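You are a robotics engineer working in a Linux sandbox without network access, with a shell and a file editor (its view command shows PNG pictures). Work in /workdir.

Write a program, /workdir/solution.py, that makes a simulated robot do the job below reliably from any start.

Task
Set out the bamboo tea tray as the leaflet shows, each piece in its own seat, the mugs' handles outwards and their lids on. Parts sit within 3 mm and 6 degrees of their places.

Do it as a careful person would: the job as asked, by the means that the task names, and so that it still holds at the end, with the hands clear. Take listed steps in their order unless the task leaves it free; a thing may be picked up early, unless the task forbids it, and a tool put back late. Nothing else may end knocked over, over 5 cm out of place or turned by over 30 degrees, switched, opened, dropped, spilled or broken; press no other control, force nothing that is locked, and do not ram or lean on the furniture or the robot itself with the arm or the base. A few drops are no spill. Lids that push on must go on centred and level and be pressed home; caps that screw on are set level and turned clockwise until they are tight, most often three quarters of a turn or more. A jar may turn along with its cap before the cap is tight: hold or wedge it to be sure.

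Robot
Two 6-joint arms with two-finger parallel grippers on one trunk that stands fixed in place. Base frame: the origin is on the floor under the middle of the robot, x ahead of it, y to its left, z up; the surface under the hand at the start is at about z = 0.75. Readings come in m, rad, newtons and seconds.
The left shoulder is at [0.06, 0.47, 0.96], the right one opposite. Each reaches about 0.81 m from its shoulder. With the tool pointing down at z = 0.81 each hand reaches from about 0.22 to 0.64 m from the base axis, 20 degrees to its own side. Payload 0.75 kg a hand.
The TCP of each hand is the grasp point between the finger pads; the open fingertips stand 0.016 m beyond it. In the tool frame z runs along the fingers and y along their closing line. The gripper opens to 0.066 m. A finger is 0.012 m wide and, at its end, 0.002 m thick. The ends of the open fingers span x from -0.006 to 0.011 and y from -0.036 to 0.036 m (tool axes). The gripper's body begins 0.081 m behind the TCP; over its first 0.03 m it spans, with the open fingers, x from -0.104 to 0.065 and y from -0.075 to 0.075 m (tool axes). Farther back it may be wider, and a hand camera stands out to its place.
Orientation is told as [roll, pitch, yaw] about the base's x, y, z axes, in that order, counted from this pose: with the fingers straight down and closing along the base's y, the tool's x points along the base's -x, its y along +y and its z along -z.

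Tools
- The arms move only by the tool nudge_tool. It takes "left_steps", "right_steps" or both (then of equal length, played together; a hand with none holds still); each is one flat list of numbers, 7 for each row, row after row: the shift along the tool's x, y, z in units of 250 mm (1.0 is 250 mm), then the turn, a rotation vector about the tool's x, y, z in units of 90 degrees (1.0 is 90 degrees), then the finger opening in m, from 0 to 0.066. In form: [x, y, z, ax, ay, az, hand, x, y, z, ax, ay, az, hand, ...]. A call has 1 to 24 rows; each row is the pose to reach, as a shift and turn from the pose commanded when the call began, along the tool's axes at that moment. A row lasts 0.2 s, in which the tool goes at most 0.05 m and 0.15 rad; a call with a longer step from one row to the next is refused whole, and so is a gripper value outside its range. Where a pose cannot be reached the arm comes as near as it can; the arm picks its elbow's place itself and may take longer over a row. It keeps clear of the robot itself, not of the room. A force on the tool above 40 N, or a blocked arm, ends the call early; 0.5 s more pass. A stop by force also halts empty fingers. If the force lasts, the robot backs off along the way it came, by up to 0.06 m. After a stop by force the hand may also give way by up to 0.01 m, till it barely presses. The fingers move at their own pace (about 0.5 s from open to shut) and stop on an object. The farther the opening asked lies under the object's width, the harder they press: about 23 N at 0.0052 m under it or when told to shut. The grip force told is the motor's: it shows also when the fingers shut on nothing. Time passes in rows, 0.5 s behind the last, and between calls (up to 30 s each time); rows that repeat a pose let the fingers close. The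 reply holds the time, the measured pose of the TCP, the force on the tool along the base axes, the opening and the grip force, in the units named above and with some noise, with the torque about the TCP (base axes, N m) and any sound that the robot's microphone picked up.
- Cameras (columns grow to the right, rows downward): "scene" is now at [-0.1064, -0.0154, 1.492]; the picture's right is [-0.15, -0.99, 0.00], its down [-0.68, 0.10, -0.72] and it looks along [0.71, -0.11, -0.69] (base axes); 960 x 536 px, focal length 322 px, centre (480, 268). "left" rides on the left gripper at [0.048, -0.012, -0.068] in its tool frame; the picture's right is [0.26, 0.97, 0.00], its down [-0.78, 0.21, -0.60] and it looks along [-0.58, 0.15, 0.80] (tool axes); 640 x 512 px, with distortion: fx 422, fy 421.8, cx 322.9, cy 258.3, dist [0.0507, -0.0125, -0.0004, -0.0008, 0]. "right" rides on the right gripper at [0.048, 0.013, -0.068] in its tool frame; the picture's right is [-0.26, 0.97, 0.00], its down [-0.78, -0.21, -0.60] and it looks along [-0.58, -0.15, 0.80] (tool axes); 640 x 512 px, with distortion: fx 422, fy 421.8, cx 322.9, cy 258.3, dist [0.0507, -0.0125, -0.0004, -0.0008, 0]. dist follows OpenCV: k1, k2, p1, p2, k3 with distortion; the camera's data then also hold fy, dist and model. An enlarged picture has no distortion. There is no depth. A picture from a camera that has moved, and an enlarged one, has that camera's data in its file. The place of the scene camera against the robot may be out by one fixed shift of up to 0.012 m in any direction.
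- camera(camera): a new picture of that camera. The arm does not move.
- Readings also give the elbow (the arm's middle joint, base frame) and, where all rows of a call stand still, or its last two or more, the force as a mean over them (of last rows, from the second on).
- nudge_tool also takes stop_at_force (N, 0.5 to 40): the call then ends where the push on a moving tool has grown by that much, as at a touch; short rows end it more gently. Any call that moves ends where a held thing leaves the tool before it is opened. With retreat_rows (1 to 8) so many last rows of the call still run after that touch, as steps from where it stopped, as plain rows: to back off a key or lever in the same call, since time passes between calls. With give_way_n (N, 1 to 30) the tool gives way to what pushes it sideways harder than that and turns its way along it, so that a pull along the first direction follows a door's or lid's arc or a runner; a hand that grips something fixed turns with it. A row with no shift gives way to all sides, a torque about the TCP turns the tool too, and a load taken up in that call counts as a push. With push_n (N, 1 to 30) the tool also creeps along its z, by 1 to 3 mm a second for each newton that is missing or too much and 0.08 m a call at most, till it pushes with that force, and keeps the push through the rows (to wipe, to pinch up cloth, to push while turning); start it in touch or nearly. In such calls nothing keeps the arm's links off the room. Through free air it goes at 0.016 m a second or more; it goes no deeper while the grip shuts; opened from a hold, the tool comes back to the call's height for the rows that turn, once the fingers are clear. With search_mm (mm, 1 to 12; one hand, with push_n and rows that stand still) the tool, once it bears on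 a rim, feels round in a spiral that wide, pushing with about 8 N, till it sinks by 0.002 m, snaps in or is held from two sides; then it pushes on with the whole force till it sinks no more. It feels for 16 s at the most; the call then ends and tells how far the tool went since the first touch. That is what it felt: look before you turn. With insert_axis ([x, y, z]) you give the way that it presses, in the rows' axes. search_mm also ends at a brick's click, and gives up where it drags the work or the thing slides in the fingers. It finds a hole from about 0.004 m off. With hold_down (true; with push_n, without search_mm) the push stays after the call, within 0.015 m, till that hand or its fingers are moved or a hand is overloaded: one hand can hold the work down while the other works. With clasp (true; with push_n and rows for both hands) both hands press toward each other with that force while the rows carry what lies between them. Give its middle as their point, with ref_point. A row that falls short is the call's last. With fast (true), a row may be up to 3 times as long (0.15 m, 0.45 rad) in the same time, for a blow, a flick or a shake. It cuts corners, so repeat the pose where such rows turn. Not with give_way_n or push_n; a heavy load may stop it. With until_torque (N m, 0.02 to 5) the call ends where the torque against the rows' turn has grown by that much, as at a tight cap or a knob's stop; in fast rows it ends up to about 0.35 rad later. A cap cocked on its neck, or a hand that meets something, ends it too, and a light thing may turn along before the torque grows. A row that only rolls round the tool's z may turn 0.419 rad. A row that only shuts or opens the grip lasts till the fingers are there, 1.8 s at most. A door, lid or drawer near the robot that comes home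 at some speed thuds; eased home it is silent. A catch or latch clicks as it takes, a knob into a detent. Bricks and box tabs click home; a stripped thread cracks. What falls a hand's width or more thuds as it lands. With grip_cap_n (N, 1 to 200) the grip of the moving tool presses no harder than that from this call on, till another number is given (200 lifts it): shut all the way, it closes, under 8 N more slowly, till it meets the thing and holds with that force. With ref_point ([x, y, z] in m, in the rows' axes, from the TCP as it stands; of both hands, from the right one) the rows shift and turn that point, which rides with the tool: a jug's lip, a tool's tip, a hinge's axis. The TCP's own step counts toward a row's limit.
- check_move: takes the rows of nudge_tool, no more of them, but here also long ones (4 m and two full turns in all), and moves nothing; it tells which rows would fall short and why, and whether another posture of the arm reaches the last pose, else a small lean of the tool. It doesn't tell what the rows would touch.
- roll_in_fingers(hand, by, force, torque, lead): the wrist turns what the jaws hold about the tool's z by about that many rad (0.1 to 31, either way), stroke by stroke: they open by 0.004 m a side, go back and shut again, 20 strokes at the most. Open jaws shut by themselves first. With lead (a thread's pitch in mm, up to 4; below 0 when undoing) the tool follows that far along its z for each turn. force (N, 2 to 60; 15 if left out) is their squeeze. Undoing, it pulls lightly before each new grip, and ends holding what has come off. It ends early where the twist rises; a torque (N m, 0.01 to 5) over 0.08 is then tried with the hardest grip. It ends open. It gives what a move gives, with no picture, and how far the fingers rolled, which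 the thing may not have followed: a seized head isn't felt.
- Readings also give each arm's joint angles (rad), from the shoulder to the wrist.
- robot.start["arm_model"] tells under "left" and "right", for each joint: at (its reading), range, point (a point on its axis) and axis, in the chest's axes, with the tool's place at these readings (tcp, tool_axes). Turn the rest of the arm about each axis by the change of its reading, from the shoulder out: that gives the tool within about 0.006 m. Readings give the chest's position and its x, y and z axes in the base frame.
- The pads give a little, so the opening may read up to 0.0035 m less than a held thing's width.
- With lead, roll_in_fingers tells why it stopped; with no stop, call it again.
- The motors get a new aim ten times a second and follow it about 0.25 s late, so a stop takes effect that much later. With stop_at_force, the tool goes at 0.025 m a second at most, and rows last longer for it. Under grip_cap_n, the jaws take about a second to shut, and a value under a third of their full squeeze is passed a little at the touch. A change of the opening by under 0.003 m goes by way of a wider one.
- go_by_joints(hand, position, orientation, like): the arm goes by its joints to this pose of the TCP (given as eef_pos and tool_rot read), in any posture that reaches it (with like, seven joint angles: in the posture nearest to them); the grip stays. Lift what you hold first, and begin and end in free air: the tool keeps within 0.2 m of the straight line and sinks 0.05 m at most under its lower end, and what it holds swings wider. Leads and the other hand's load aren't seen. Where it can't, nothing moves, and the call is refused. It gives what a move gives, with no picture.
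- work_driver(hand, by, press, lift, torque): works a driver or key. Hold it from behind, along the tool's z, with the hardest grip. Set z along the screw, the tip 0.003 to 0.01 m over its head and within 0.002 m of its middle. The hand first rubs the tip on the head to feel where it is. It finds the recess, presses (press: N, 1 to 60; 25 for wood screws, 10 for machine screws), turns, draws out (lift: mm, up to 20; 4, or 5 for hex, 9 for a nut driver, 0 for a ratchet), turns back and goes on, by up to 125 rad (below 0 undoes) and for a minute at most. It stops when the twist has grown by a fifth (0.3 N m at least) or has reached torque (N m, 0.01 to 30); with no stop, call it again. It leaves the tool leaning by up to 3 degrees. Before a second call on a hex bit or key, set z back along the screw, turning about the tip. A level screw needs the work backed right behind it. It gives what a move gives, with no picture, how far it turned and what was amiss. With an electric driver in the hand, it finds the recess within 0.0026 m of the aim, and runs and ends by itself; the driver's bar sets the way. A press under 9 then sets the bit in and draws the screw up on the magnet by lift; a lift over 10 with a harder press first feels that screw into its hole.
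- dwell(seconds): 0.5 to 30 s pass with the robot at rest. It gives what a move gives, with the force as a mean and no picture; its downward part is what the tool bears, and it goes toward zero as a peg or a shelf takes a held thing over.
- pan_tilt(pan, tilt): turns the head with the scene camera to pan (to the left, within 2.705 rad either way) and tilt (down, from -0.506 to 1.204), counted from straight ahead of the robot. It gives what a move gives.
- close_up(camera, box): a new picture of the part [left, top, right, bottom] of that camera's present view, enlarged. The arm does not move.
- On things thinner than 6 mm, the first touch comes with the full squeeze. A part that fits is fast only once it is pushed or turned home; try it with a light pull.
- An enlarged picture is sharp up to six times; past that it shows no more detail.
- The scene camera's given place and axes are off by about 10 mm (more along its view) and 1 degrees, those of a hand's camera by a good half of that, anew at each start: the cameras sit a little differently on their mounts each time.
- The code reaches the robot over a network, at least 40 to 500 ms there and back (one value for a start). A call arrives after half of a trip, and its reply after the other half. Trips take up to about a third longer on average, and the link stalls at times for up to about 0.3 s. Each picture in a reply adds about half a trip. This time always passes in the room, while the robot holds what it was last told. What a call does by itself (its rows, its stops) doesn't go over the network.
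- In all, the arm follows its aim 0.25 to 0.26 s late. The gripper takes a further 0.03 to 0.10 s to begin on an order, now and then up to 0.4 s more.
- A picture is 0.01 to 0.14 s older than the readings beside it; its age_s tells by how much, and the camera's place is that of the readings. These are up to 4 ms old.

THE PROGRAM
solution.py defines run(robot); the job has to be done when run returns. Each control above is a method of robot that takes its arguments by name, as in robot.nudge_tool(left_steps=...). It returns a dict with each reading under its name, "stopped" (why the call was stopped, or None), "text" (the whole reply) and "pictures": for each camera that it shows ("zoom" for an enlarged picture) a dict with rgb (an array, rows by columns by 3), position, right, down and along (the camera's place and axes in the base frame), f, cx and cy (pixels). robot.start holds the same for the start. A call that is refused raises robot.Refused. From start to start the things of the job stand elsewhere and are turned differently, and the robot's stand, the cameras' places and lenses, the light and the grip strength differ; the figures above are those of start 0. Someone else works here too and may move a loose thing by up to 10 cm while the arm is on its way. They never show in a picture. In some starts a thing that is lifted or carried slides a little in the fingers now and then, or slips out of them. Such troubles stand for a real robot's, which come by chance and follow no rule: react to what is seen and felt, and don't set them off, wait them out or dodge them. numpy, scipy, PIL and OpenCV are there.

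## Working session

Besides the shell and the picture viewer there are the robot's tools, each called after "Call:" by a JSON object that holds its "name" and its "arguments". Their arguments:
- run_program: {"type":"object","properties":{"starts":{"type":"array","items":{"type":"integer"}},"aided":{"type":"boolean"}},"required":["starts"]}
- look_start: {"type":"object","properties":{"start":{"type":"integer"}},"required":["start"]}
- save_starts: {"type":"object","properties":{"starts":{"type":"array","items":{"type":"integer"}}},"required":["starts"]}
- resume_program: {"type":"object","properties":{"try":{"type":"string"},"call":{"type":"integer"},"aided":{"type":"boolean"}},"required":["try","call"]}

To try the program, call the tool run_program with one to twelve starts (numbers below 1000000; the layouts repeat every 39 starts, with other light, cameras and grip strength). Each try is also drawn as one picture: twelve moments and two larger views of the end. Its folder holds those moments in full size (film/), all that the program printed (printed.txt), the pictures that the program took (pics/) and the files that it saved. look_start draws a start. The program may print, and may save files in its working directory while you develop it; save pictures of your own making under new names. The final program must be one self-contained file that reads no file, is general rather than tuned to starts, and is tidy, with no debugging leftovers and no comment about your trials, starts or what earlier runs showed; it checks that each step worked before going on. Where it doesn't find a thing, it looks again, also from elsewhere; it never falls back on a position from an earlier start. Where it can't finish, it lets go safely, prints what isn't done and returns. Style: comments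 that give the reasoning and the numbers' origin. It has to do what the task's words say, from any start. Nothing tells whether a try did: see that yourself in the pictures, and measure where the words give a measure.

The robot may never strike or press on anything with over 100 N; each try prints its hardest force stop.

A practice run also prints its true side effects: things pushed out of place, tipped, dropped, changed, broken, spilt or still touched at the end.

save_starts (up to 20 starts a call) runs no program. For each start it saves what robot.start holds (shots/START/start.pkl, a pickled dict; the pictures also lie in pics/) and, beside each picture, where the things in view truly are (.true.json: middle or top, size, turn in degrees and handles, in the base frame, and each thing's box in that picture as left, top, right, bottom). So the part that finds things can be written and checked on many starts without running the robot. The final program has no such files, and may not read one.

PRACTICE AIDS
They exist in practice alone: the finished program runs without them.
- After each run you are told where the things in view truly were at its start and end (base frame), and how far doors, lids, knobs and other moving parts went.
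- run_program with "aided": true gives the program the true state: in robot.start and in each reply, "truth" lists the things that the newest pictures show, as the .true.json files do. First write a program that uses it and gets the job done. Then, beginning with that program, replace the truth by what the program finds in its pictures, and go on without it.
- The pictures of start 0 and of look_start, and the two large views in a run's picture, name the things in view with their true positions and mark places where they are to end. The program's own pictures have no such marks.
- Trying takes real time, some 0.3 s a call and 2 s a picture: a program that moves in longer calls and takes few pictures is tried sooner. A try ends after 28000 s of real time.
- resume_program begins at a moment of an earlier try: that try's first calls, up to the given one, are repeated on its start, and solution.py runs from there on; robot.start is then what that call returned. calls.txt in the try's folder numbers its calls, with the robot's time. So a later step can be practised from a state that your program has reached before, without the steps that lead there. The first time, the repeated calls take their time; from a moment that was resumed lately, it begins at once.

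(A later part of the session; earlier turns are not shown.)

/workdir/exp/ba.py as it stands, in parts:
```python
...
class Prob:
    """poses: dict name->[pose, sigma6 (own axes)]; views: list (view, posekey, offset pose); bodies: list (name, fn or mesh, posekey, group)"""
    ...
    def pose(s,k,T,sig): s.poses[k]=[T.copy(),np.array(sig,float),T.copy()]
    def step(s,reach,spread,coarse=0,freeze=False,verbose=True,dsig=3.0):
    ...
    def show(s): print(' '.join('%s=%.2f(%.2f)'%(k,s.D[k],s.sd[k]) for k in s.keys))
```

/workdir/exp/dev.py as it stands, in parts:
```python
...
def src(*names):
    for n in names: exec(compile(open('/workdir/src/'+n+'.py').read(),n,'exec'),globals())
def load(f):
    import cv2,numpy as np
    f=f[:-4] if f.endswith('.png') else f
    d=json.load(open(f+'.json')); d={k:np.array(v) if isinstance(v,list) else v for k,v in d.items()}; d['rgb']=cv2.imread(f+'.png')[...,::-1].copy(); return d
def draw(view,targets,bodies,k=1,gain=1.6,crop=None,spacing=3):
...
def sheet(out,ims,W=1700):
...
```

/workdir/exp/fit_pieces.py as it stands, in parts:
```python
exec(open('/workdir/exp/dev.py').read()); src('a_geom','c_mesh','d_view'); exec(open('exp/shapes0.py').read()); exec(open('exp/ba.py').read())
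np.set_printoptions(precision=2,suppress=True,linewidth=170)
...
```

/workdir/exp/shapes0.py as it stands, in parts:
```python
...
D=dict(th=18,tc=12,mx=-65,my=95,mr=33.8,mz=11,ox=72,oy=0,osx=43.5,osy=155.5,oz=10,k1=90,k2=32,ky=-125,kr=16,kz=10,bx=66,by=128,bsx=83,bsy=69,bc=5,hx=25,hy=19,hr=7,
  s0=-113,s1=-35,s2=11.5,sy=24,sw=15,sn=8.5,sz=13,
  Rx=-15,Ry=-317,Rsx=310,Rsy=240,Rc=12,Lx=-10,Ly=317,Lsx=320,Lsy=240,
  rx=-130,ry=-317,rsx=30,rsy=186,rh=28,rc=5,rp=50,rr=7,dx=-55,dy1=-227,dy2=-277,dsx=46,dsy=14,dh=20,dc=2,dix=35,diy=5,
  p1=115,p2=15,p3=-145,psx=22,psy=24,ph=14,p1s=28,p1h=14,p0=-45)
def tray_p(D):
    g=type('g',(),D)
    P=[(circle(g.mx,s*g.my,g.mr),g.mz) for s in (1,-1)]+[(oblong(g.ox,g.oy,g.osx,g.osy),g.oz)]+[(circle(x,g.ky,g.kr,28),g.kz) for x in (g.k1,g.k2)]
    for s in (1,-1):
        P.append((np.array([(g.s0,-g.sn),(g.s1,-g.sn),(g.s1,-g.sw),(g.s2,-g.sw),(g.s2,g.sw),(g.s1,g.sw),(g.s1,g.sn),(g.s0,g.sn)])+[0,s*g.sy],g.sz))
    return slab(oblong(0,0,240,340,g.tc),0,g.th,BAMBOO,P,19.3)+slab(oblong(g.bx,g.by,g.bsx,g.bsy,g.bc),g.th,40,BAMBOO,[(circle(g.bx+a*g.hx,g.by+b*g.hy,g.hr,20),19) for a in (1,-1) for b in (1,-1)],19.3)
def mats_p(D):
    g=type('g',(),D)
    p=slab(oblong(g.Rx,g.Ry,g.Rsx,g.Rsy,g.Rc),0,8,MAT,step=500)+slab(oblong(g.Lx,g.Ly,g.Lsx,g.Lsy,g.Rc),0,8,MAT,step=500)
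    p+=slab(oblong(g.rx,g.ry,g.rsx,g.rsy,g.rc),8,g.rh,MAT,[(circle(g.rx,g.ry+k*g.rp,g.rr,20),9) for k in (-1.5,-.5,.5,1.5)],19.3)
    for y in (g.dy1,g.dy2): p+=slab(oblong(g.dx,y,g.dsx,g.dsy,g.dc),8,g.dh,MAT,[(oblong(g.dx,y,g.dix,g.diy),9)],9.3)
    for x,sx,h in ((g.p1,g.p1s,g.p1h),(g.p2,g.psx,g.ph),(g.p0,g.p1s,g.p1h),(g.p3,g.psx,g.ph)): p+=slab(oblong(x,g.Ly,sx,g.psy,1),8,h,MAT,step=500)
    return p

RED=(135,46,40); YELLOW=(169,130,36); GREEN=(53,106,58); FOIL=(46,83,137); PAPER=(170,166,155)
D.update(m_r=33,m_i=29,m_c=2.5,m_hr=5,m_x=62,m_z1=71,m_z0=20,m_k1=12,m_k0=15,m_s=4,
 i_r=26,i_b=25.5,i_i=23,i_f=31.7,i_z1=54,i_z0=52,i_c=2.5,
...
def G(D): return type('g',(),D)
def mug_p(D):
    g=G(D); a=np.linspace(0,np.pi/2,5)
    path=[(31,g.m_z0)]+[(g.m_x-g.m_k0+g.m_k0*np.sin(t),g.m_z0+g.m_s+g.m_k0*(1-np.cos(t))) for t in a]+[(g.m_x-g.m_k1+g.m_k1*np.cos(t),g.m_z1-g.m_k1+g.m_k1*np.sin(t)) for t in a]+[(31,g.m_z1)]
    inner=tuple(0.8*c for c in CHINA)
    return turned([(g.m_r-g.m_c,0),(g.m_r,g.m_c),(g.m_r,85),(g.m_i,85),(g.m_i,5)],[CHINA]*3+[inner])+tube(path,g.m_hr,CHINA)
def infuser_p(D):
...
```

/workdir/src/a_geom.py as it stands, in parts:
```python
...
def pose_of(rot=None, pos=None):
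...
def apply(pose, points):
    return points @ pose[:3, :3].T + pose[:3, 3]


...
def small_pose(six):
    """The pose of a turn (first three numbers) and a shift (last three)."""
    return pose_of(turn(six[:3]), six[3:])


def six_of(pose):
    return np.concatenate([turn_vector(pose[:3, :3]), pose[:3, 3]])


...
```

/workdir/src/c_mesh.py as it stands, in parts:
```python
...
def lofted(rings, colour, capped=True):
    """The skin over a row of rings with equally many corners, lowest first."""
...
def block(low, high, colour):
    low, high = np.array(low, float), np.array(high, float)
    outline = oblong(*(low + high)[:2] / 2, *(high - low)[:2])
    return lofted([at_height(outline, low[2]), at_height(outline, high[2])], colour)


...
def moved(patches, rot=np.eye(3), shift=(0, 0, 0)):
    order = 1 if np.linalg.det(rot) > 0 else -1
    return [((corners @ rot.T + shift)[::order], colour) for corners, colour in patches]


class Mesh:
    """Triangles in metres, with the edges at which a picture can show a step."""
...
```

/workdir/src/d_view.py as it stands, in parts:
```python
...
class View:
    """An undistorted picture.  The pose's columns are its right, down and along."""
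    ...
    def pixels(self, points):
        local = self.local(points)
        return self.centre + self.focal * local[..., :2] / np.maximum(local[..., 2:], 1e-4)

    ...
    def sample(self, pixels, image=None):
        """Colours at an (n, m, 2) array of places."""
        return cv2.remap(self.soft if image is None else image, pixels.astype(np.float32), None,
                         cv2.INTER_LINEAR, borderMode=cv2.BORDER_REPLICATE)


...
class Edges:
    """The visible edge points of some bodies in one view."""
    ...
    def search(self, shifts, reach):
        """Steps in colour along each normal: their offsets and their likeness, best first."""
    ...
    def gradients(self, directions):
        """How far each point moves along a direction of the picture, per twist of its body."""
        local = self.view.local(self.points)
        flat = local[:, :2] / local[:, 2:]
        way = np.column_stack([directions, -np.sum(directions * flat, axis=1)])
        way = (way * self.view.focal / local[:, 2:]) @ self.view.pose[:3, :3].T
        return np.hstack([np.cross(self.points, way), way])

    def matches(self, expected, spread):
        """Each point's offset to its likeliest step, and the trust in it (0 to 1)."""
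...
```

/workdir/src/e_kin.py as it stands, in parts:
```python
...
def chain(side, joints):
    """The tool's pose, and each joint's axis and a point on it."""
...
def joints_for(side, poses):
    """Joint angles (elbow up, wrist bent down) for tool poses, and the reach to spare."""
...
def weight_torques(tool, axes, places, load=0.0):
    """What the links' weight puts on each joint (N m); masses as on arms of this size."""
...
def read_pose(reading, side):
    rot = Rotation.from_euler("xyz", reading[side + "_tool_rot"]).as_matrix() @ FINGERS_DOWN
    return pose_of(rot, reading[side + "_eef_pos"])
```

View /workdir/tmp/a.png

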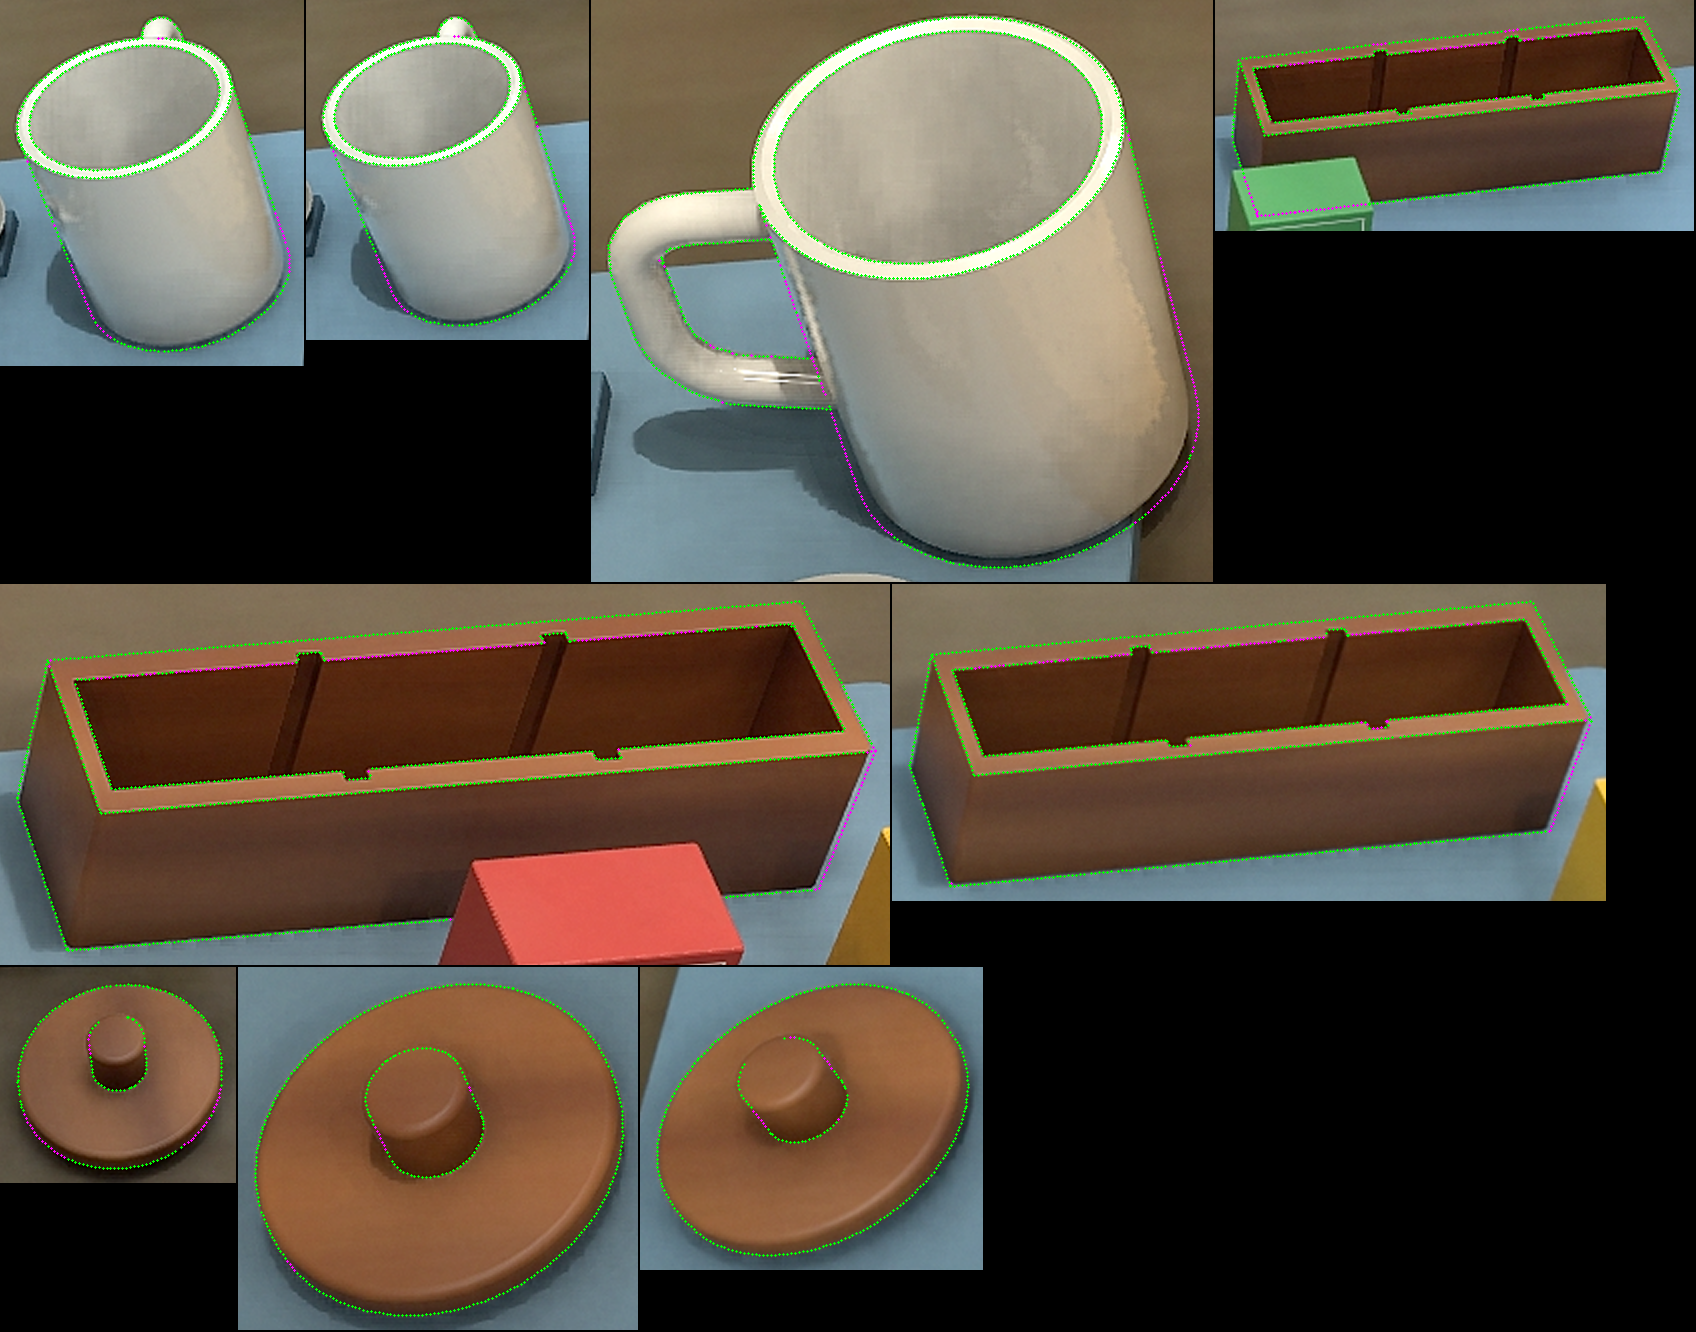

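```bash
cd /workdir; sed -i 's/turned(\[(g.m_r-g.m_c,0),(g.m_r,g.m_c),(g.m_r,85)/turned([(g.m_b-g.m_c,0),(g.m_b,g.m_c),(g.m_r,85)/; s/D.update(m_r=33,m_i=29,/D.update(m_b=32,m_r=34,m_i=30,/' exp/shapes0.py; python exp/fit_pieces.py | cut -c1-230 | head -1
cat > tmp/a.py <<'E'
exec(open('/workdir/exp/dev.py').read()); src('a_geom','e_kin')
np.set_printoptions(precision=2,suppress=True,linewidth=170)
L=pickle.load(open('runs/005_start2/log.pkl','rb')); Q=[];K=[];C=[]
for n,kw,r,t in L:
    if 'right_eef_pos' in r:
        s='right'; Q.append(np.array(r[s+'_joint angles'])[[0,1,3,4,5,6]]); K.append(joints_for(s,read_pose(r,s))[0]); C.append(kw['tag'][1][-1] if isinstance(kw.get('tag'),tuple) and kw['tag'][0]=='joint' else None)
Q=np.array(Q);K=np.array(K); st=2*np.pi/4096
print('quantised? joints',np.abs(np.exp(2j*np.pi*Q/st).mean(0)),'pose',np.abs(np.exp(2j*np.pi*K/st).mean(0)))
print((K-Q).mean(0)*1e3,(K-Q).std(0)*1e3)
i0=[i for i,c in enumerate(C) if c is not None][0]
for i in range(i0,i0+22): print((C[i]-C[i0])*1e3,(Q[i]-C[i0])*1e3,(K[i]-C[i0])*1e3)
E
python tmp/a.py
cat > tmp/b.py <<'E'
exec(open('/workdir/exp/dev.py').read()); src('a_geom','c_mesh','d_view')
ims=[]
for s in [1,3,5,6,7,10,12,13,16,18,19,11]:
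    v=View(load(f'shots/{s}/pics/000_scene'),'scene'); c=np.array(json.load(open(f'shots/{s}/pics/000_scene.true.json'))['things'][0]['centre'])
    xs=c[0]+np.linspace(0.5,-0.28,290); ys=c[1]+np.linspace(0.75,-0.75,560); P=np.stack([*np.meshgrid(xs,ys,indexing='ij'),np.full((290,560),0.75)],-1)
    im=v.sample(v.pixels(P),v.rgb)[...,::-1]; im=(255*np.clip(im/255*1.7,0,1)**0.75).astype(np.uint8).copy(); cv2.putText(im,str(s),(2,14),0,0.5,(0,255,255),1); ims.append(im)
sheet('tmp/a.png',ims,1700)
E
python tmp/b.py
```

```text
m_b=31.84(0.05) m_r=34.04(0.03) m_i=30.03(0.04) m_c=3.61(0.10) m_hr=4.88(0.06) m_x=62.03(0.17) m_z1=70.31(0.23) m_z0=21.28(0.65) m_k1=11.95(0.51) m_k0=16.63(0.96) m_s=3.12(0.87) i_r=28.06(0.03) i_b=24.02(0.08) i_i=24.51(0.03) i_f=
quantised? joints [0.12 0.24 0.04 0.01 0.14 0.1 ] pose [0.05 0.14 0.04 0.02 0.11 0.16]
[ 0.01 -1.74  2.53 -0.1  -1.24  0.58] [0.69 0.88 1.4  0.97 1.24 1.03]
[0. 0. 0. 0. 0. 0.] [-4.75  1.34 17.59 -5.   -6.53  5.25] [-4.27 -1.42 20.84 -4.23 -9.96  4.82]
[0. 0. 0. 0. 0. 0.] [-2.75  3.34 16.59 -4.   -6.53  5.25] [-3.73  1.23 17.63 -2.04 -8.59  4.82]
[ 2.  2. -2.  2.  2. -2.] [-0.75  8.34 10.59  0.    0.47  0.25] [-1.1   4.96 13.97 -0.82 -1.53  1.53]
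[ 4.  4. -4.  4.  4. -4.] [ 0.25 11.34  5.59  0.    1.47  0.25] [ 1.43 10.66  7.48 -0.72  0.22  2.14]
[ 6.  6. -6.  6.  6. -6.] [ 2.25 11.34  5.59  3.    1.47 -4.75] [ 2.9   9.97  7.19  3.    1.25 -3.32]
[ 10.  10. -10.  10.  10. -10.] [ 6.25 16.34  0.59  7.   10.47 -6.75] [ 6.81 14.98  1.12  6.31  9.25 -5.76]
[ 6.5 -7.   2.   5.   4.  -5. ] [ 6.25 16.34 -1.41  7.   12.47 -6.75] [ 7.1  14.91  0.58  6.38 10.84 -5.38]
[ 6.5 -7.   2.   5.   4.  -5. ] [ 6.25 16.34 -1.41  7.   10.47 -6.75] [ 6.91 14.83  1.05  6.37 10.46 -5.6 ]
[ 12.  12. -12.  12.  12. -12.] [  7.25  16.34  -1.41  10.    10.47 -11.75] [  7.96  14.5    1.56  10.01   8.36 -10.64]
[ 12.  12. -12.  12.  12. -12.] [  7.25  16.34  -1.41  10.    10.47 -11.75] [  8.37  15.09   0.01  10.03   9.28 -10.17]
[-58. -58.  58. -58. -58.  58.] [-53.75 -19.66  52.59 -60.   -52.53  57.25] [-53.21 -21.14  53.3  -60.21 -51.9   57.45]
[-58. -58.  58. -58. -58.  58.] [-53.75 -21.66  56.59 -60.   -55.53  57.25] [-54.27 -22.93  57.12 -59.46 -56.03  56.12]
[-60. -60.  60. -60. -60.  60.] [-56.75 -24.66  56.59 -60.   -55.53  57.25] [-56.66 -26.12  58.55 -60.69 -56.15  58.15]
[-62. -62.  62. -62. -62.  62.] [-60.75 -24.66  57.59 -60.   -57.53  56.25] [-60.81 -26.73  60.76 -58.84 -59.97  57.36]
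[-64. -64.  64. -64. -64.  64.] [-61.75 -28.66  57.59 -67.   -57.53  66.25] [-62.46 -30.05  60.54 -66.32 -58.58  66.21]
[-68. -68.  68. -68. -68.  68.] [-65.75 -35.66  64.59 -65.   -66.53  64.25] [-66.41 -36.54  68.76 -65.51 -69.49  63.98]
[-64.5 -51.   56.  -63.  -62.   63. ] [-67.75 -35.66  66.59 -65.   -68.53  64.25] [-66.87 -36.9   69.26 -65.45 -69.63  65.5 ]
[-64.5 -51.   56.  -63.  -62.   63. ] [-65.75 -35.66  66.59 -65.   -68.53  64.25] [-66.78 -36.72  68.29 -65.52 -68.84  63.62]
[-70. -70.  70. -70. -70.  70.] [-68.75 -35.66  64.59 -68.   -66.53  66.25] [-69.1  -37.57  68.01 -67.54 -67.46  66.99]
[-70. -70.  70. -70. -70.  70.] [-68.75 -35.66  64.59 -68.   -66.53  66.25] [-69.9  -37.99  68.22 -67.57 -67.25  66.2 ]
[-20. -20.  20. -20. -20.  20.] [-23.75 -16.66  35.59 -21.   -26.53  21.25] [-25.38 -17.44  36.53 -20.41 -27.08  20.55]
[-20. -20.  20. -20. -20.  20.] [-21.75 -14.66  31.59 -19.   -24.53  21.25] [-22.99 -16.54  34.61 -19.29 -26.21  21.64]
```

View /workdir/tmp/a.png

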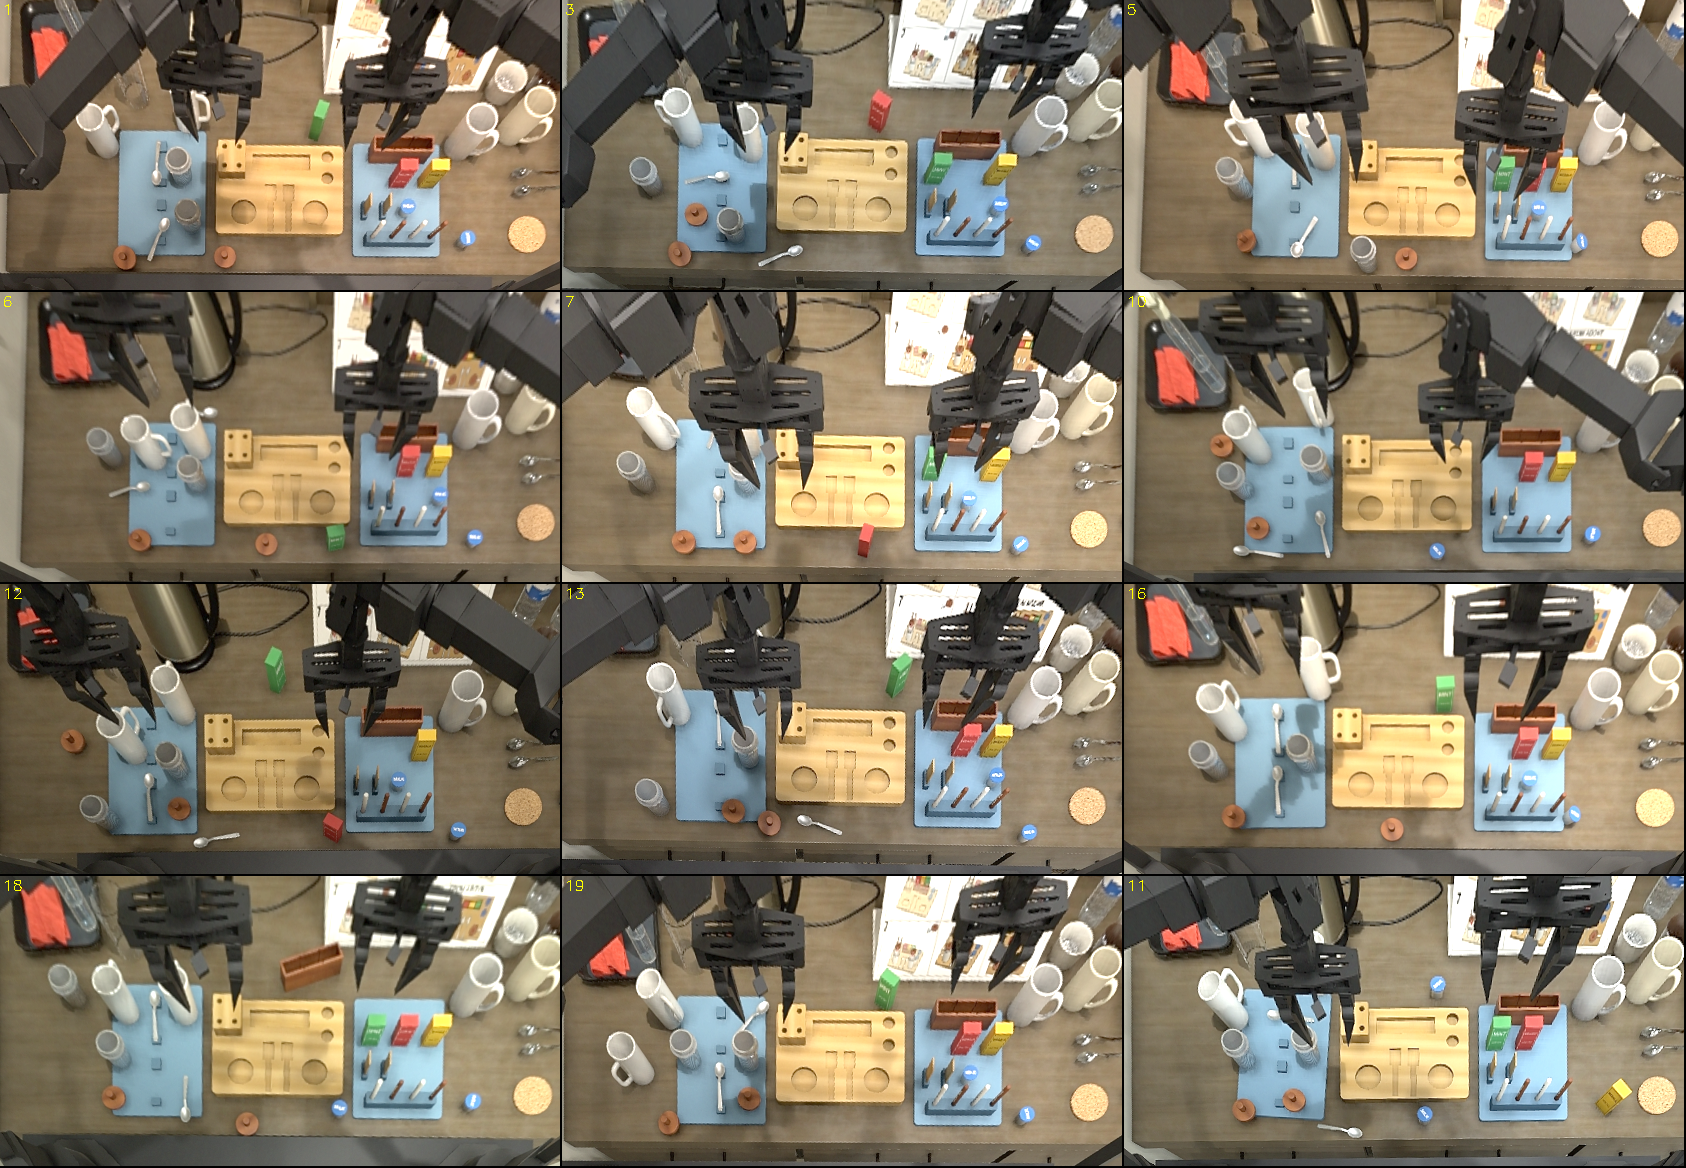

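```bash
cd /workdir; cat > exp/fit_arm.py <<'E'
exec(open('/workdir/exp/dev.py').read()); src('a_geom','c_mesh','d_view','e_kin'); exec(open('exp/shapes0.py').read()); exec(open('exp/ba.py').read())
np.set_printoptions(precision=2,suppress=True,linewidth=170)
D0,PO=pickle.load(open('tmp/D.pkl','rb')); D.update(D0); D.update(oy=-3,osy=156,osx=44,oz=6,mz=4,kz=4)
tm,mm=Mesh(tray_p(D)),Mesh(mats_p(D)); OUT={}
for st in (2,3,15):
    d=f'runs/005_start{st}/'; L=pickle.load(open(d+'log.pkl','rb')); c=L[0][2]['truth'][0]['centre']; Tt=pose_of(None,[c[0],c[1],0.75])
    F=sorted(glob.glob(d+'pics/*.png'))[3:]; pics=[]; last=None; prev=None
    for n,kw,r,t in L[1:]:
        if 'right_eef_pos' in r: prev=last; last=r
        if r['pictures']: pics.append((F[len(pics)],kw,last,prev))
    P=Prob(D,[]); P.pose('t',Tt,[1e-6]*6); P.bodies=[('tray',tm,'t',0),('mats',mm,'t',0)]
    for f,*_ in pics[1:4]: v=View(load(f),'scene'); P.pose('c',v.told,[.02,.02,.02,.01,.01,.015]); P.views.append((v,'c',np.eye(4),[0]))
    for a in [(14,3,25),(8,2,0),(5,1,0),(4,.8,0)]: P.step(*a,freeze=True,verbose=False)
    OUT[st]=dict(tray=Tt,scene=P.poses['c'][0],pics=pics,hand={},start=L[0][2])
    for f,kw,r,pr in pics[4:22]:
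        Q=Prob(D,[]); v=View(load(f),'hand'); Q.pose('t',Tt,[1e-6]*6); Q.bodies=P.bodies
        Q.pose('c',v.told,[.06]*3+[.008]*3); Q.views=[(v,'c',np.eye(4),[0])]
        for a in [(14,4,25),(12,3,0),(8,2,0),(6,1.2,0),(4,0.8,0),(3,0.7,0)]: Q.step(*a,freeze=True,verbose=False)
        e=Edges(v,v.tg,v.bs); e.search(np.zeros((len(e),2)),3); w=e.matches(np.zeros(len(e)),1.0)[1]; G=e.gradients(e.normals)
        OUT[st]['hand'][f]=(v.pose,v.told,np.mean(w>.35),G.T@(G*w[:,None]))
    print(st,[round(h[2],2) for h in OUT[st]['hand'].values()])
pickle.dump(OUT,open('tmp/A.pkl','wb'))
E
python exp/fit_arm.py
cat > tmp/a.py <<'E'
exec(open('/workdir/exp/dev.py').read()); src('a_geom','c_mesh','d_view','e_kin')
from scipy.optimize import least_squares
np.set_printoptions(precision=2,suppress=True,linewidth=190)
OUT=pickle.load(open('tmp/A.pkl','rb')); s='right'
def qj(r): return np.array(r[s+'_joint angles'])[[0,1,3,4,5,6]]
for st,O in OUT.items():
    rows=[(O['hand'][f],r,pr) for f,kw,r,pr in O['pics'][4:22] if O['hand'][f][2]>0.4]
    Ms=[inv(read_pose(r,s))@h[1] for h,r,pr in rows]; M0=Ms[0]; print(st,len(rows),'told mount scatter',np.std([six_of(inv(M0)@m) for m in Ms],0)*1e3, M0[:3,3]*1e3)
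    for kind,extra in [('joint',''),('pose',''),('cam',''),('cam','g'),('cam','gd'),('cam','gs'),('cam','gb'),('joint','gb'),('joint','gbs'),('joint','gbd')]:
        def res(x,full=False):
            R=[];E=[]
            for h,r,pr in rows:
                q={'joint':qj(r),'pose':joints_for(s,read_pose(r,s))[0],'cam':joints_for(s,h[1]@inv(M0))[0]}[kind]; tq=weight_torques(*chain(s,q))
                q2=q+x[:6]+('g' in extra)*x[12:18]*tq+('d' in extra)*x[18:24]*np.sign(qj(r)-qj(pr))+('s' in extra)*x[24:30]*np.tanh(tq/0.03)
                T=chain(s,q2)[0]; C=small_pose(x[30:36]*('b' in extra))@T@M0@small_pose(x[6:12]); tw=six_of(h[0]@inv(C)); e=np.r_[tw[:3],tw[3:]+np.cross(tw[:3],T[:3,3])]
                tgt=apply(T,np.array([0,0,0.06])); E.append(np.r_[tw[:3],tw[3:]+np.cross(tw[:3],tgt)]); R.append(E[-1]/([1.5e-3]*3+[4e-4]*3))
            if full: return np.array(E)
            return np.r_[np.ravel(R),x/np.r_[[.05]*6,[.006]*3,[.006]*3,[.01]*6,[.005]*6,[.01]*6,[.01]*6]]
        x=least_squares(res,np.zeros(36),x_scale=0.01).x; E=res(x,True)
        print(kind,extra,'rms',np.sqrt((E**2).mean(0))*1e3,*([k,x[i:i+6]*1e3] for k,i in (('g',12),('d',18),('s',24),('b',30)) if k in extra[-1:]))
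        if (kind,extra)==('cam','g'): O['x']=x; O['M0']=M0; print('   ',x[:12]*1e3)
pickle.dump(OUT,open('tmp/A.pkl','wb'))
E
python tmp/a.py
```

```text
2 [np.float64(0.72), np.float64(0.72), np.float64(0.66), np.float64(0.64), np.float64(0.56), np.float64(0.7), np.float64(0.67), np.float64(0.67), np.float64(0.66), np.float64(0.71), np.float64(0.7), np.float64(0.61), np.float64(0.61), np.float64(0.58), np.float64(0.65), np.float64(0.62), np.float64(0.81), np.float64(0.77)]
3 [np.float64(0.7), np.float64(0.72), np.float64(0.67), np.float64(0.68), np.float64(0.57), np.float64(0.71), np.float64(0.62), np.float64(0.73), np.float64(0.68), np.float64(0.69), np.float64(0.72), np.float64(0.61), np.float64(0.62), np.float64(0.61), np.float64(0.69), np.float64(0.64), np.float64(0.83), np.float64(0.8)]
15 [np.float64(0.63), np.float64(0.74), np.float64(0.63), np.float64(0.62), np.float64(0.58), np.float64(0.73), np.float64(0.59), np.float64(0.72), np.float64(0.69), np.float64(0.32), np.float64(0.66), np.float64(0.62), np.float64(0.62), np.float64(0.58), np.float64(0.64), np.float64(0.39), np.float64(0.76), np.float64(0.83)]
2 18 told mount scatter [1.93 2.02 2.64 0.68 0.4  0.39] [ 47.45  10.87 -66.02]
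joint  rms [2.2  2.23 3.18 0.54 0.58 0.71]
pose  rms [2.11 2.44 3.17 0.56 0.55 0.63]
cam  rms [2.2  1.3  1.27 0.26 0.38 0.61]
cam g rms [2.05 1.22 1.29 0.28 0.37 0.61] ['g', array([ 0.  , -0.24,  3.22,  3.42, -0.58,  2.2 ])]
    [ -4.19   4.79 -21.34   7.18  20.47 -41.37   2.5    3.61   1.71   3.84   4.49   2.98]
cam gd rms [1.92 1.24 1.31 0.29 0.36 0.58] ['d', array([ 0.15,  0.84,  0.45, -0.09,  0.29,  0.3 ])]
cam gs rms [2.05 1.12 1.26 0.28 0.37 0.62] ['s', array([ 0.  ,  0.18, -0.83, -0.54, -0.46,  0.73])]
cam gb rms [1.31 0.89 0.64 0.18 0.25 0.24] ['b', array([-0.54,  9.32, -2.54, -6.59, -0.61,  0.81])]
joint gb rms [1.83 1.56 2.78 0.39 0.41 0.33] ['b', array([ 4.72,  5.17,  1.15, -3.12,  5.23,  2.07])]
joint gbs rms [1.93 1.38 2.46 0.38 0.38 0.33] ['s', array([ 0.  , -0.23,  0.29,  1.35, -0.03,  4.61])]
joint gbd rms [1.68 1.12 2.23 0.32 0.38 0.3 ] ['d', array([0.12, 0.9 , 2.2 , 1.17, 1.77, 1.65])]
3 18 told mount scatter [2.07 0.97 2.47 0.69 0.39 0.31] [ 47.64  12.26 -66.8 ]
joint  rms [2.98 2.13 1.98 0.53 0.52 0.46]
pose  rms [3.19 2.16 2.2  0.43 0.33 0.24]
cam  rms [1.74 1.68 0.73 0.33 0.49 0.34]
cam g rms [1.83 1.59 0.74 0.3  0.45 0.23] ['g', array([ 0.  ,  0.5 ,  0.83,  2.27, -0.37, -0.15])]
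    [ 22.72  -6.8    0.97 -48.05  -9.48  69.36 -16.73   3.87   3.94   3.42  -0.63   0.25]
cam gd rms [1.74 1.52 0.74 0.31 0.44 0.2 ] ['d', array([ 0.19, -0.43, -0.22,  0.25,  0.54, -0.12])]
cam gs rms [1.82 1.6  0.75 0.29 0.45 0.23] ['s', array([ 0.  , -0.26,  0.03, -0.16, -0.08, -0.05])]
cam gb rms [1.45 0.88 0.58 0.19 0.28 0.2 ] ['b', array([-0.72, -0.64, -0.16, -2.59,  1.12,  0.33])]
joint gb rms [2.46 1.83 1.86 0.48 0.44 0.42] ['b', array([-0.25, -0.  , -0.38, -2.78,  1.78, -0.42])]
joint gbs rms [2.39 1.85 1.78 0.48 0.44 0.41] ['s', array([-0.  , -0.01,  0.17, -0.87,  0.08,  2.79])]
joint gbd rms [2.17 1.6  1.69 0.44 0.4  0.39] ['d', array([0.24, 0.18, 1.03, 1.59, 0.89, 0.78])]
15 16 told mount scatter [1.11 1.29 1.62 0.38 0.47 0.37] [ 47.94  11.78 -67.03]
joint  rms [1.98 1.42 1.38 0.48 0.36 0.65]
pose  rms [2.11 1.43 1.38 0.49 0.38 0.66]
cam  rms [2.03 1.21 1.67 0.55 0.35 0.74]
cam g rms [1.7  1.54 1.6  0.47 0.3  0.7 ] ['g', array([-0.  ,  0.18,  5.11,  7.4 ,  2.18, -3.57])]
    [-19.89  -7.02 -16.99  52.71  12.44  28.09  -4.52   0.43   0.66   2.84   6.22 -10.32]
cam gd rms [1.5  1.4  1.44 0.34 0.23 0.6 ] ['d', array([ 0.12,  0.23, -1.76, -0.77, -1.01, -0.54])]
cam gs rms [1.67 1.49 1.52 0.45 0.27 0.71] ['s', array([-0.  , -0.24, -0.72, -0.76,  1.4 , -1.38])]
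cam gb rms [1.02 1.22 1.13 0.26 0.3  0.29] ['b', array([ 3.13,  4.65, -2.2 , -2.47,  0.13,  4.07])]
joint gb rms [1.31 0.81 0.76 0.28 0.29 0.32] ['b', array([ 4.  ,  3.77, -1.73, -1.9 ,  1.32,  2.86])]
joint gbs rms [1.3  0.83 0.7  0.28 0.29 0.31] ['s', array([ 0.  , -0.16, -0.04,  0.33,  0.27,  0.81])]
joint gbd rms [1.25 0.78 0.66 0.29 0.3  0.28] ['d', array([ 0.04, -0.37,  0.29,  0.27,  0.26, -0.08])]
```

```bash
cd /workdir; cat > exp/fit_finger.py <<'E'
exec(open('/workdir/exp/dev.py').read()); src('a_geom','c_mesh','d_view','e_kin'); exec(open('exp/shapes0.py').read()); exec(open('exp/ba.py').read())
np.set_printoptions(precision=2,suppress=True,linewidth=170)
OUT=pickle.load(open('tmp/A.pkl','rb')); s='right'; BLACK=(22,22,21)
D0,PO=pickle.load(open('tmp/D.pkl','rb')); D.update(D0); tm,mm=Mesh(tray_p(D)),Mesh(mats_p(D))
ZS=[16,-10,-30,-47]
F=dict(zt=16,a0=-1.5,b0=7.5,i0=0,o0=2, a1=-8.5,b1=14,i1=2.5,o1=11, a2=-14,b2=19,i2=4.5,o2=18, a3=-19,b3=23,i3=6.5,o3=22)
def finger_p(F,w):
    out=[]
    for sg in (1,-1):
        rings=[np.array([(F[f'a{k}'],F[f'i{k}']+w/2,z),(F[f'b{k}'],F[f'i{k}']+w/2,z),(F[f'b{k}'],F[f'o{k}']+w/2,z),(F[f'a{k}'],F[f'o{k}']+w/2,z)]) for k,z in enumerate([F['zt']]+ZS[1:])][::-1]
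        out+=moved(lofted(rings,BLACK),np.diag([1,sg,1]))
    return out
def palm(w): return Mesh(block((-20,-78,-100),(25,78,-62),BLACK)+block((-22,w/2,-64),(26,w/2+28,-46),BLACK)+block((-22,-w/2-28,-64),(26,-w/2,-46),BLACK))
P=Prob(F,list(F)); n=0
for st,O in OUT.items():
    x,M0=O['x'],O['M0']; P.pose(f'roll{st}',np.eye(4),[1e-6,1e-6,.05,1e-6,1e-6,1e-6]); P.pose(f'mount{st}',M0@small_pose(x[6:12]),[.003]*3+[.0008]*3)
    for f,kw,r,pr in O['pics'][22:]:
        q=np.array(r[s+'_joint angles'])[[0,1,3,4,5,6]]; T=chain(s,q+x[:6]+x[12:18]*weight_torques(*chain(s,q)))[0]; w=r['right_width']*1e3; n+=1
        if 'zoom' in f and not isinstance(kw['tag'],tuple): continue
        v=View(load(f),'x'); v.f=f
        if 'zoom' in f:
            if kw['tag'][1]==0: continue
            P.pose(f'v{n}',np.eye(4),[.003]*3+[.001]*3); P.views.append((v,f'v{n}',inv(T)@O['scene'],[n]))
        else: P.views.append((v,f'mount{st}',np.eye(4),[n]))
        P.pose(f't{n}',inv(T)@O['tray'],[1e-6]*6)
        P.bodies+=[('fingers',(lambda w: lambda F: finger_p(F,w))(w),f'roll{st}',n),('veil',palm(w),f'roll{st}',n),('_tray',tm,f't{n}',n),('_mats',mm,f't{n}',n)]
k=dict(verbose=False)
P.step(25,6,15,True,**k); P.step(25,5,**k); P.step(16,3,**k); P.step(10,2,**k);P.step(6,1.2,**k); P.step(4,0.8); P.show()
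print([six_of(P.poses[f'roll{st}'][0])[2] for st in OUT],[six_of(inv(P.poses[f'mount{st}'][2])@P.poses[f'mount{st}'][0])*1e3 for st in OUT])
ims=[draw(v,v.tg,v.bs,2,crop=25,gain=2.2) if 'zoom' in v.f else cv2.resize(draw(v,v.tg,v.bs,2,gain=2.5),None,fx=.43,fy=.43,interpolation=cv2.INTER_AREA) for v,*_ in P.views if 'start2' in v.f]
sheet('tmp/a.png',ims[:1]+ims[2:5]+ims[7:])
pickle.dump({k:v[0] for k,v in P.poses.items()},open('tmp/F.pkl','wb'))
E
python exp/fit_finger.py
```

```text
161/0.81/0.34 206/0.82/0.33 193/0.84/0.40 95/0.85/0.47 223/0.70/0.50 220/0.90/0.43 206/0.89/0.37 143/0.88/0.39 195/0.68/0.55 371/0.80/0.44 319/0.77/0.51 295/0.81/0.42 265/0.81/0.77 213/0.77/0.64 192/0.10/1.22 146/0.77/0.41 158/0.84/0.43 153/0.89/0.45 66/0.92/0.40 171/0.70/0.47 173/0.84/0.41 159/0.87/0.33 58/0.91/0.33 154/0.60/0.54 377/0.75/0.48 356/0.69/0.66 299/0.75/0.52 277/0.73/0.56 260/0.78/0.52 229/0.12/0.77 180/0.79/0.41 193/0.82/0.37 189/0.86/0.37 80/0.88/0.49 204/0.69/0.48 209/0.87/0.46 196/0.87/0.40 73/0.90/0.39 195/0.93/0.53 319/0.83/0.49 320/0.86/0.49 246/0.83/0.43 244/0.87/0.57 210/0.88/0.42 181/0.12/1.33
zt=17.23(0.12) a0=-1.20(0.21) b0=8.72(0.21) i0=-0.05(0.03) o0=1.64(0.08) a1=-11.28(0.21) b1=13.96(0.20) i1=2.74(0.03) o1=13.99(0.08) a2=-18.84(0.22) b2=17.67(0.21) i2=4.89(0.03) o2=23.10(0.07) a3=-25.40(0.23) b3=24.58(0.22) i3=6.97(0.07) o3=26.58(0.11)
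[np.float64(0.014556366832388009), np.float64(-0.0068146033508815615), np.float64(0.012695502005666688)] [array([ 1.37, -0.82,  3.24,  1.83, -0.64, -0.12]), array([ 2.24,  2.47,  0.5 , -0.5 ,  0.25, -0.16]), array([ 4.04,  1.07,  4.06,  0.85, -0.41,  1.06])]
```

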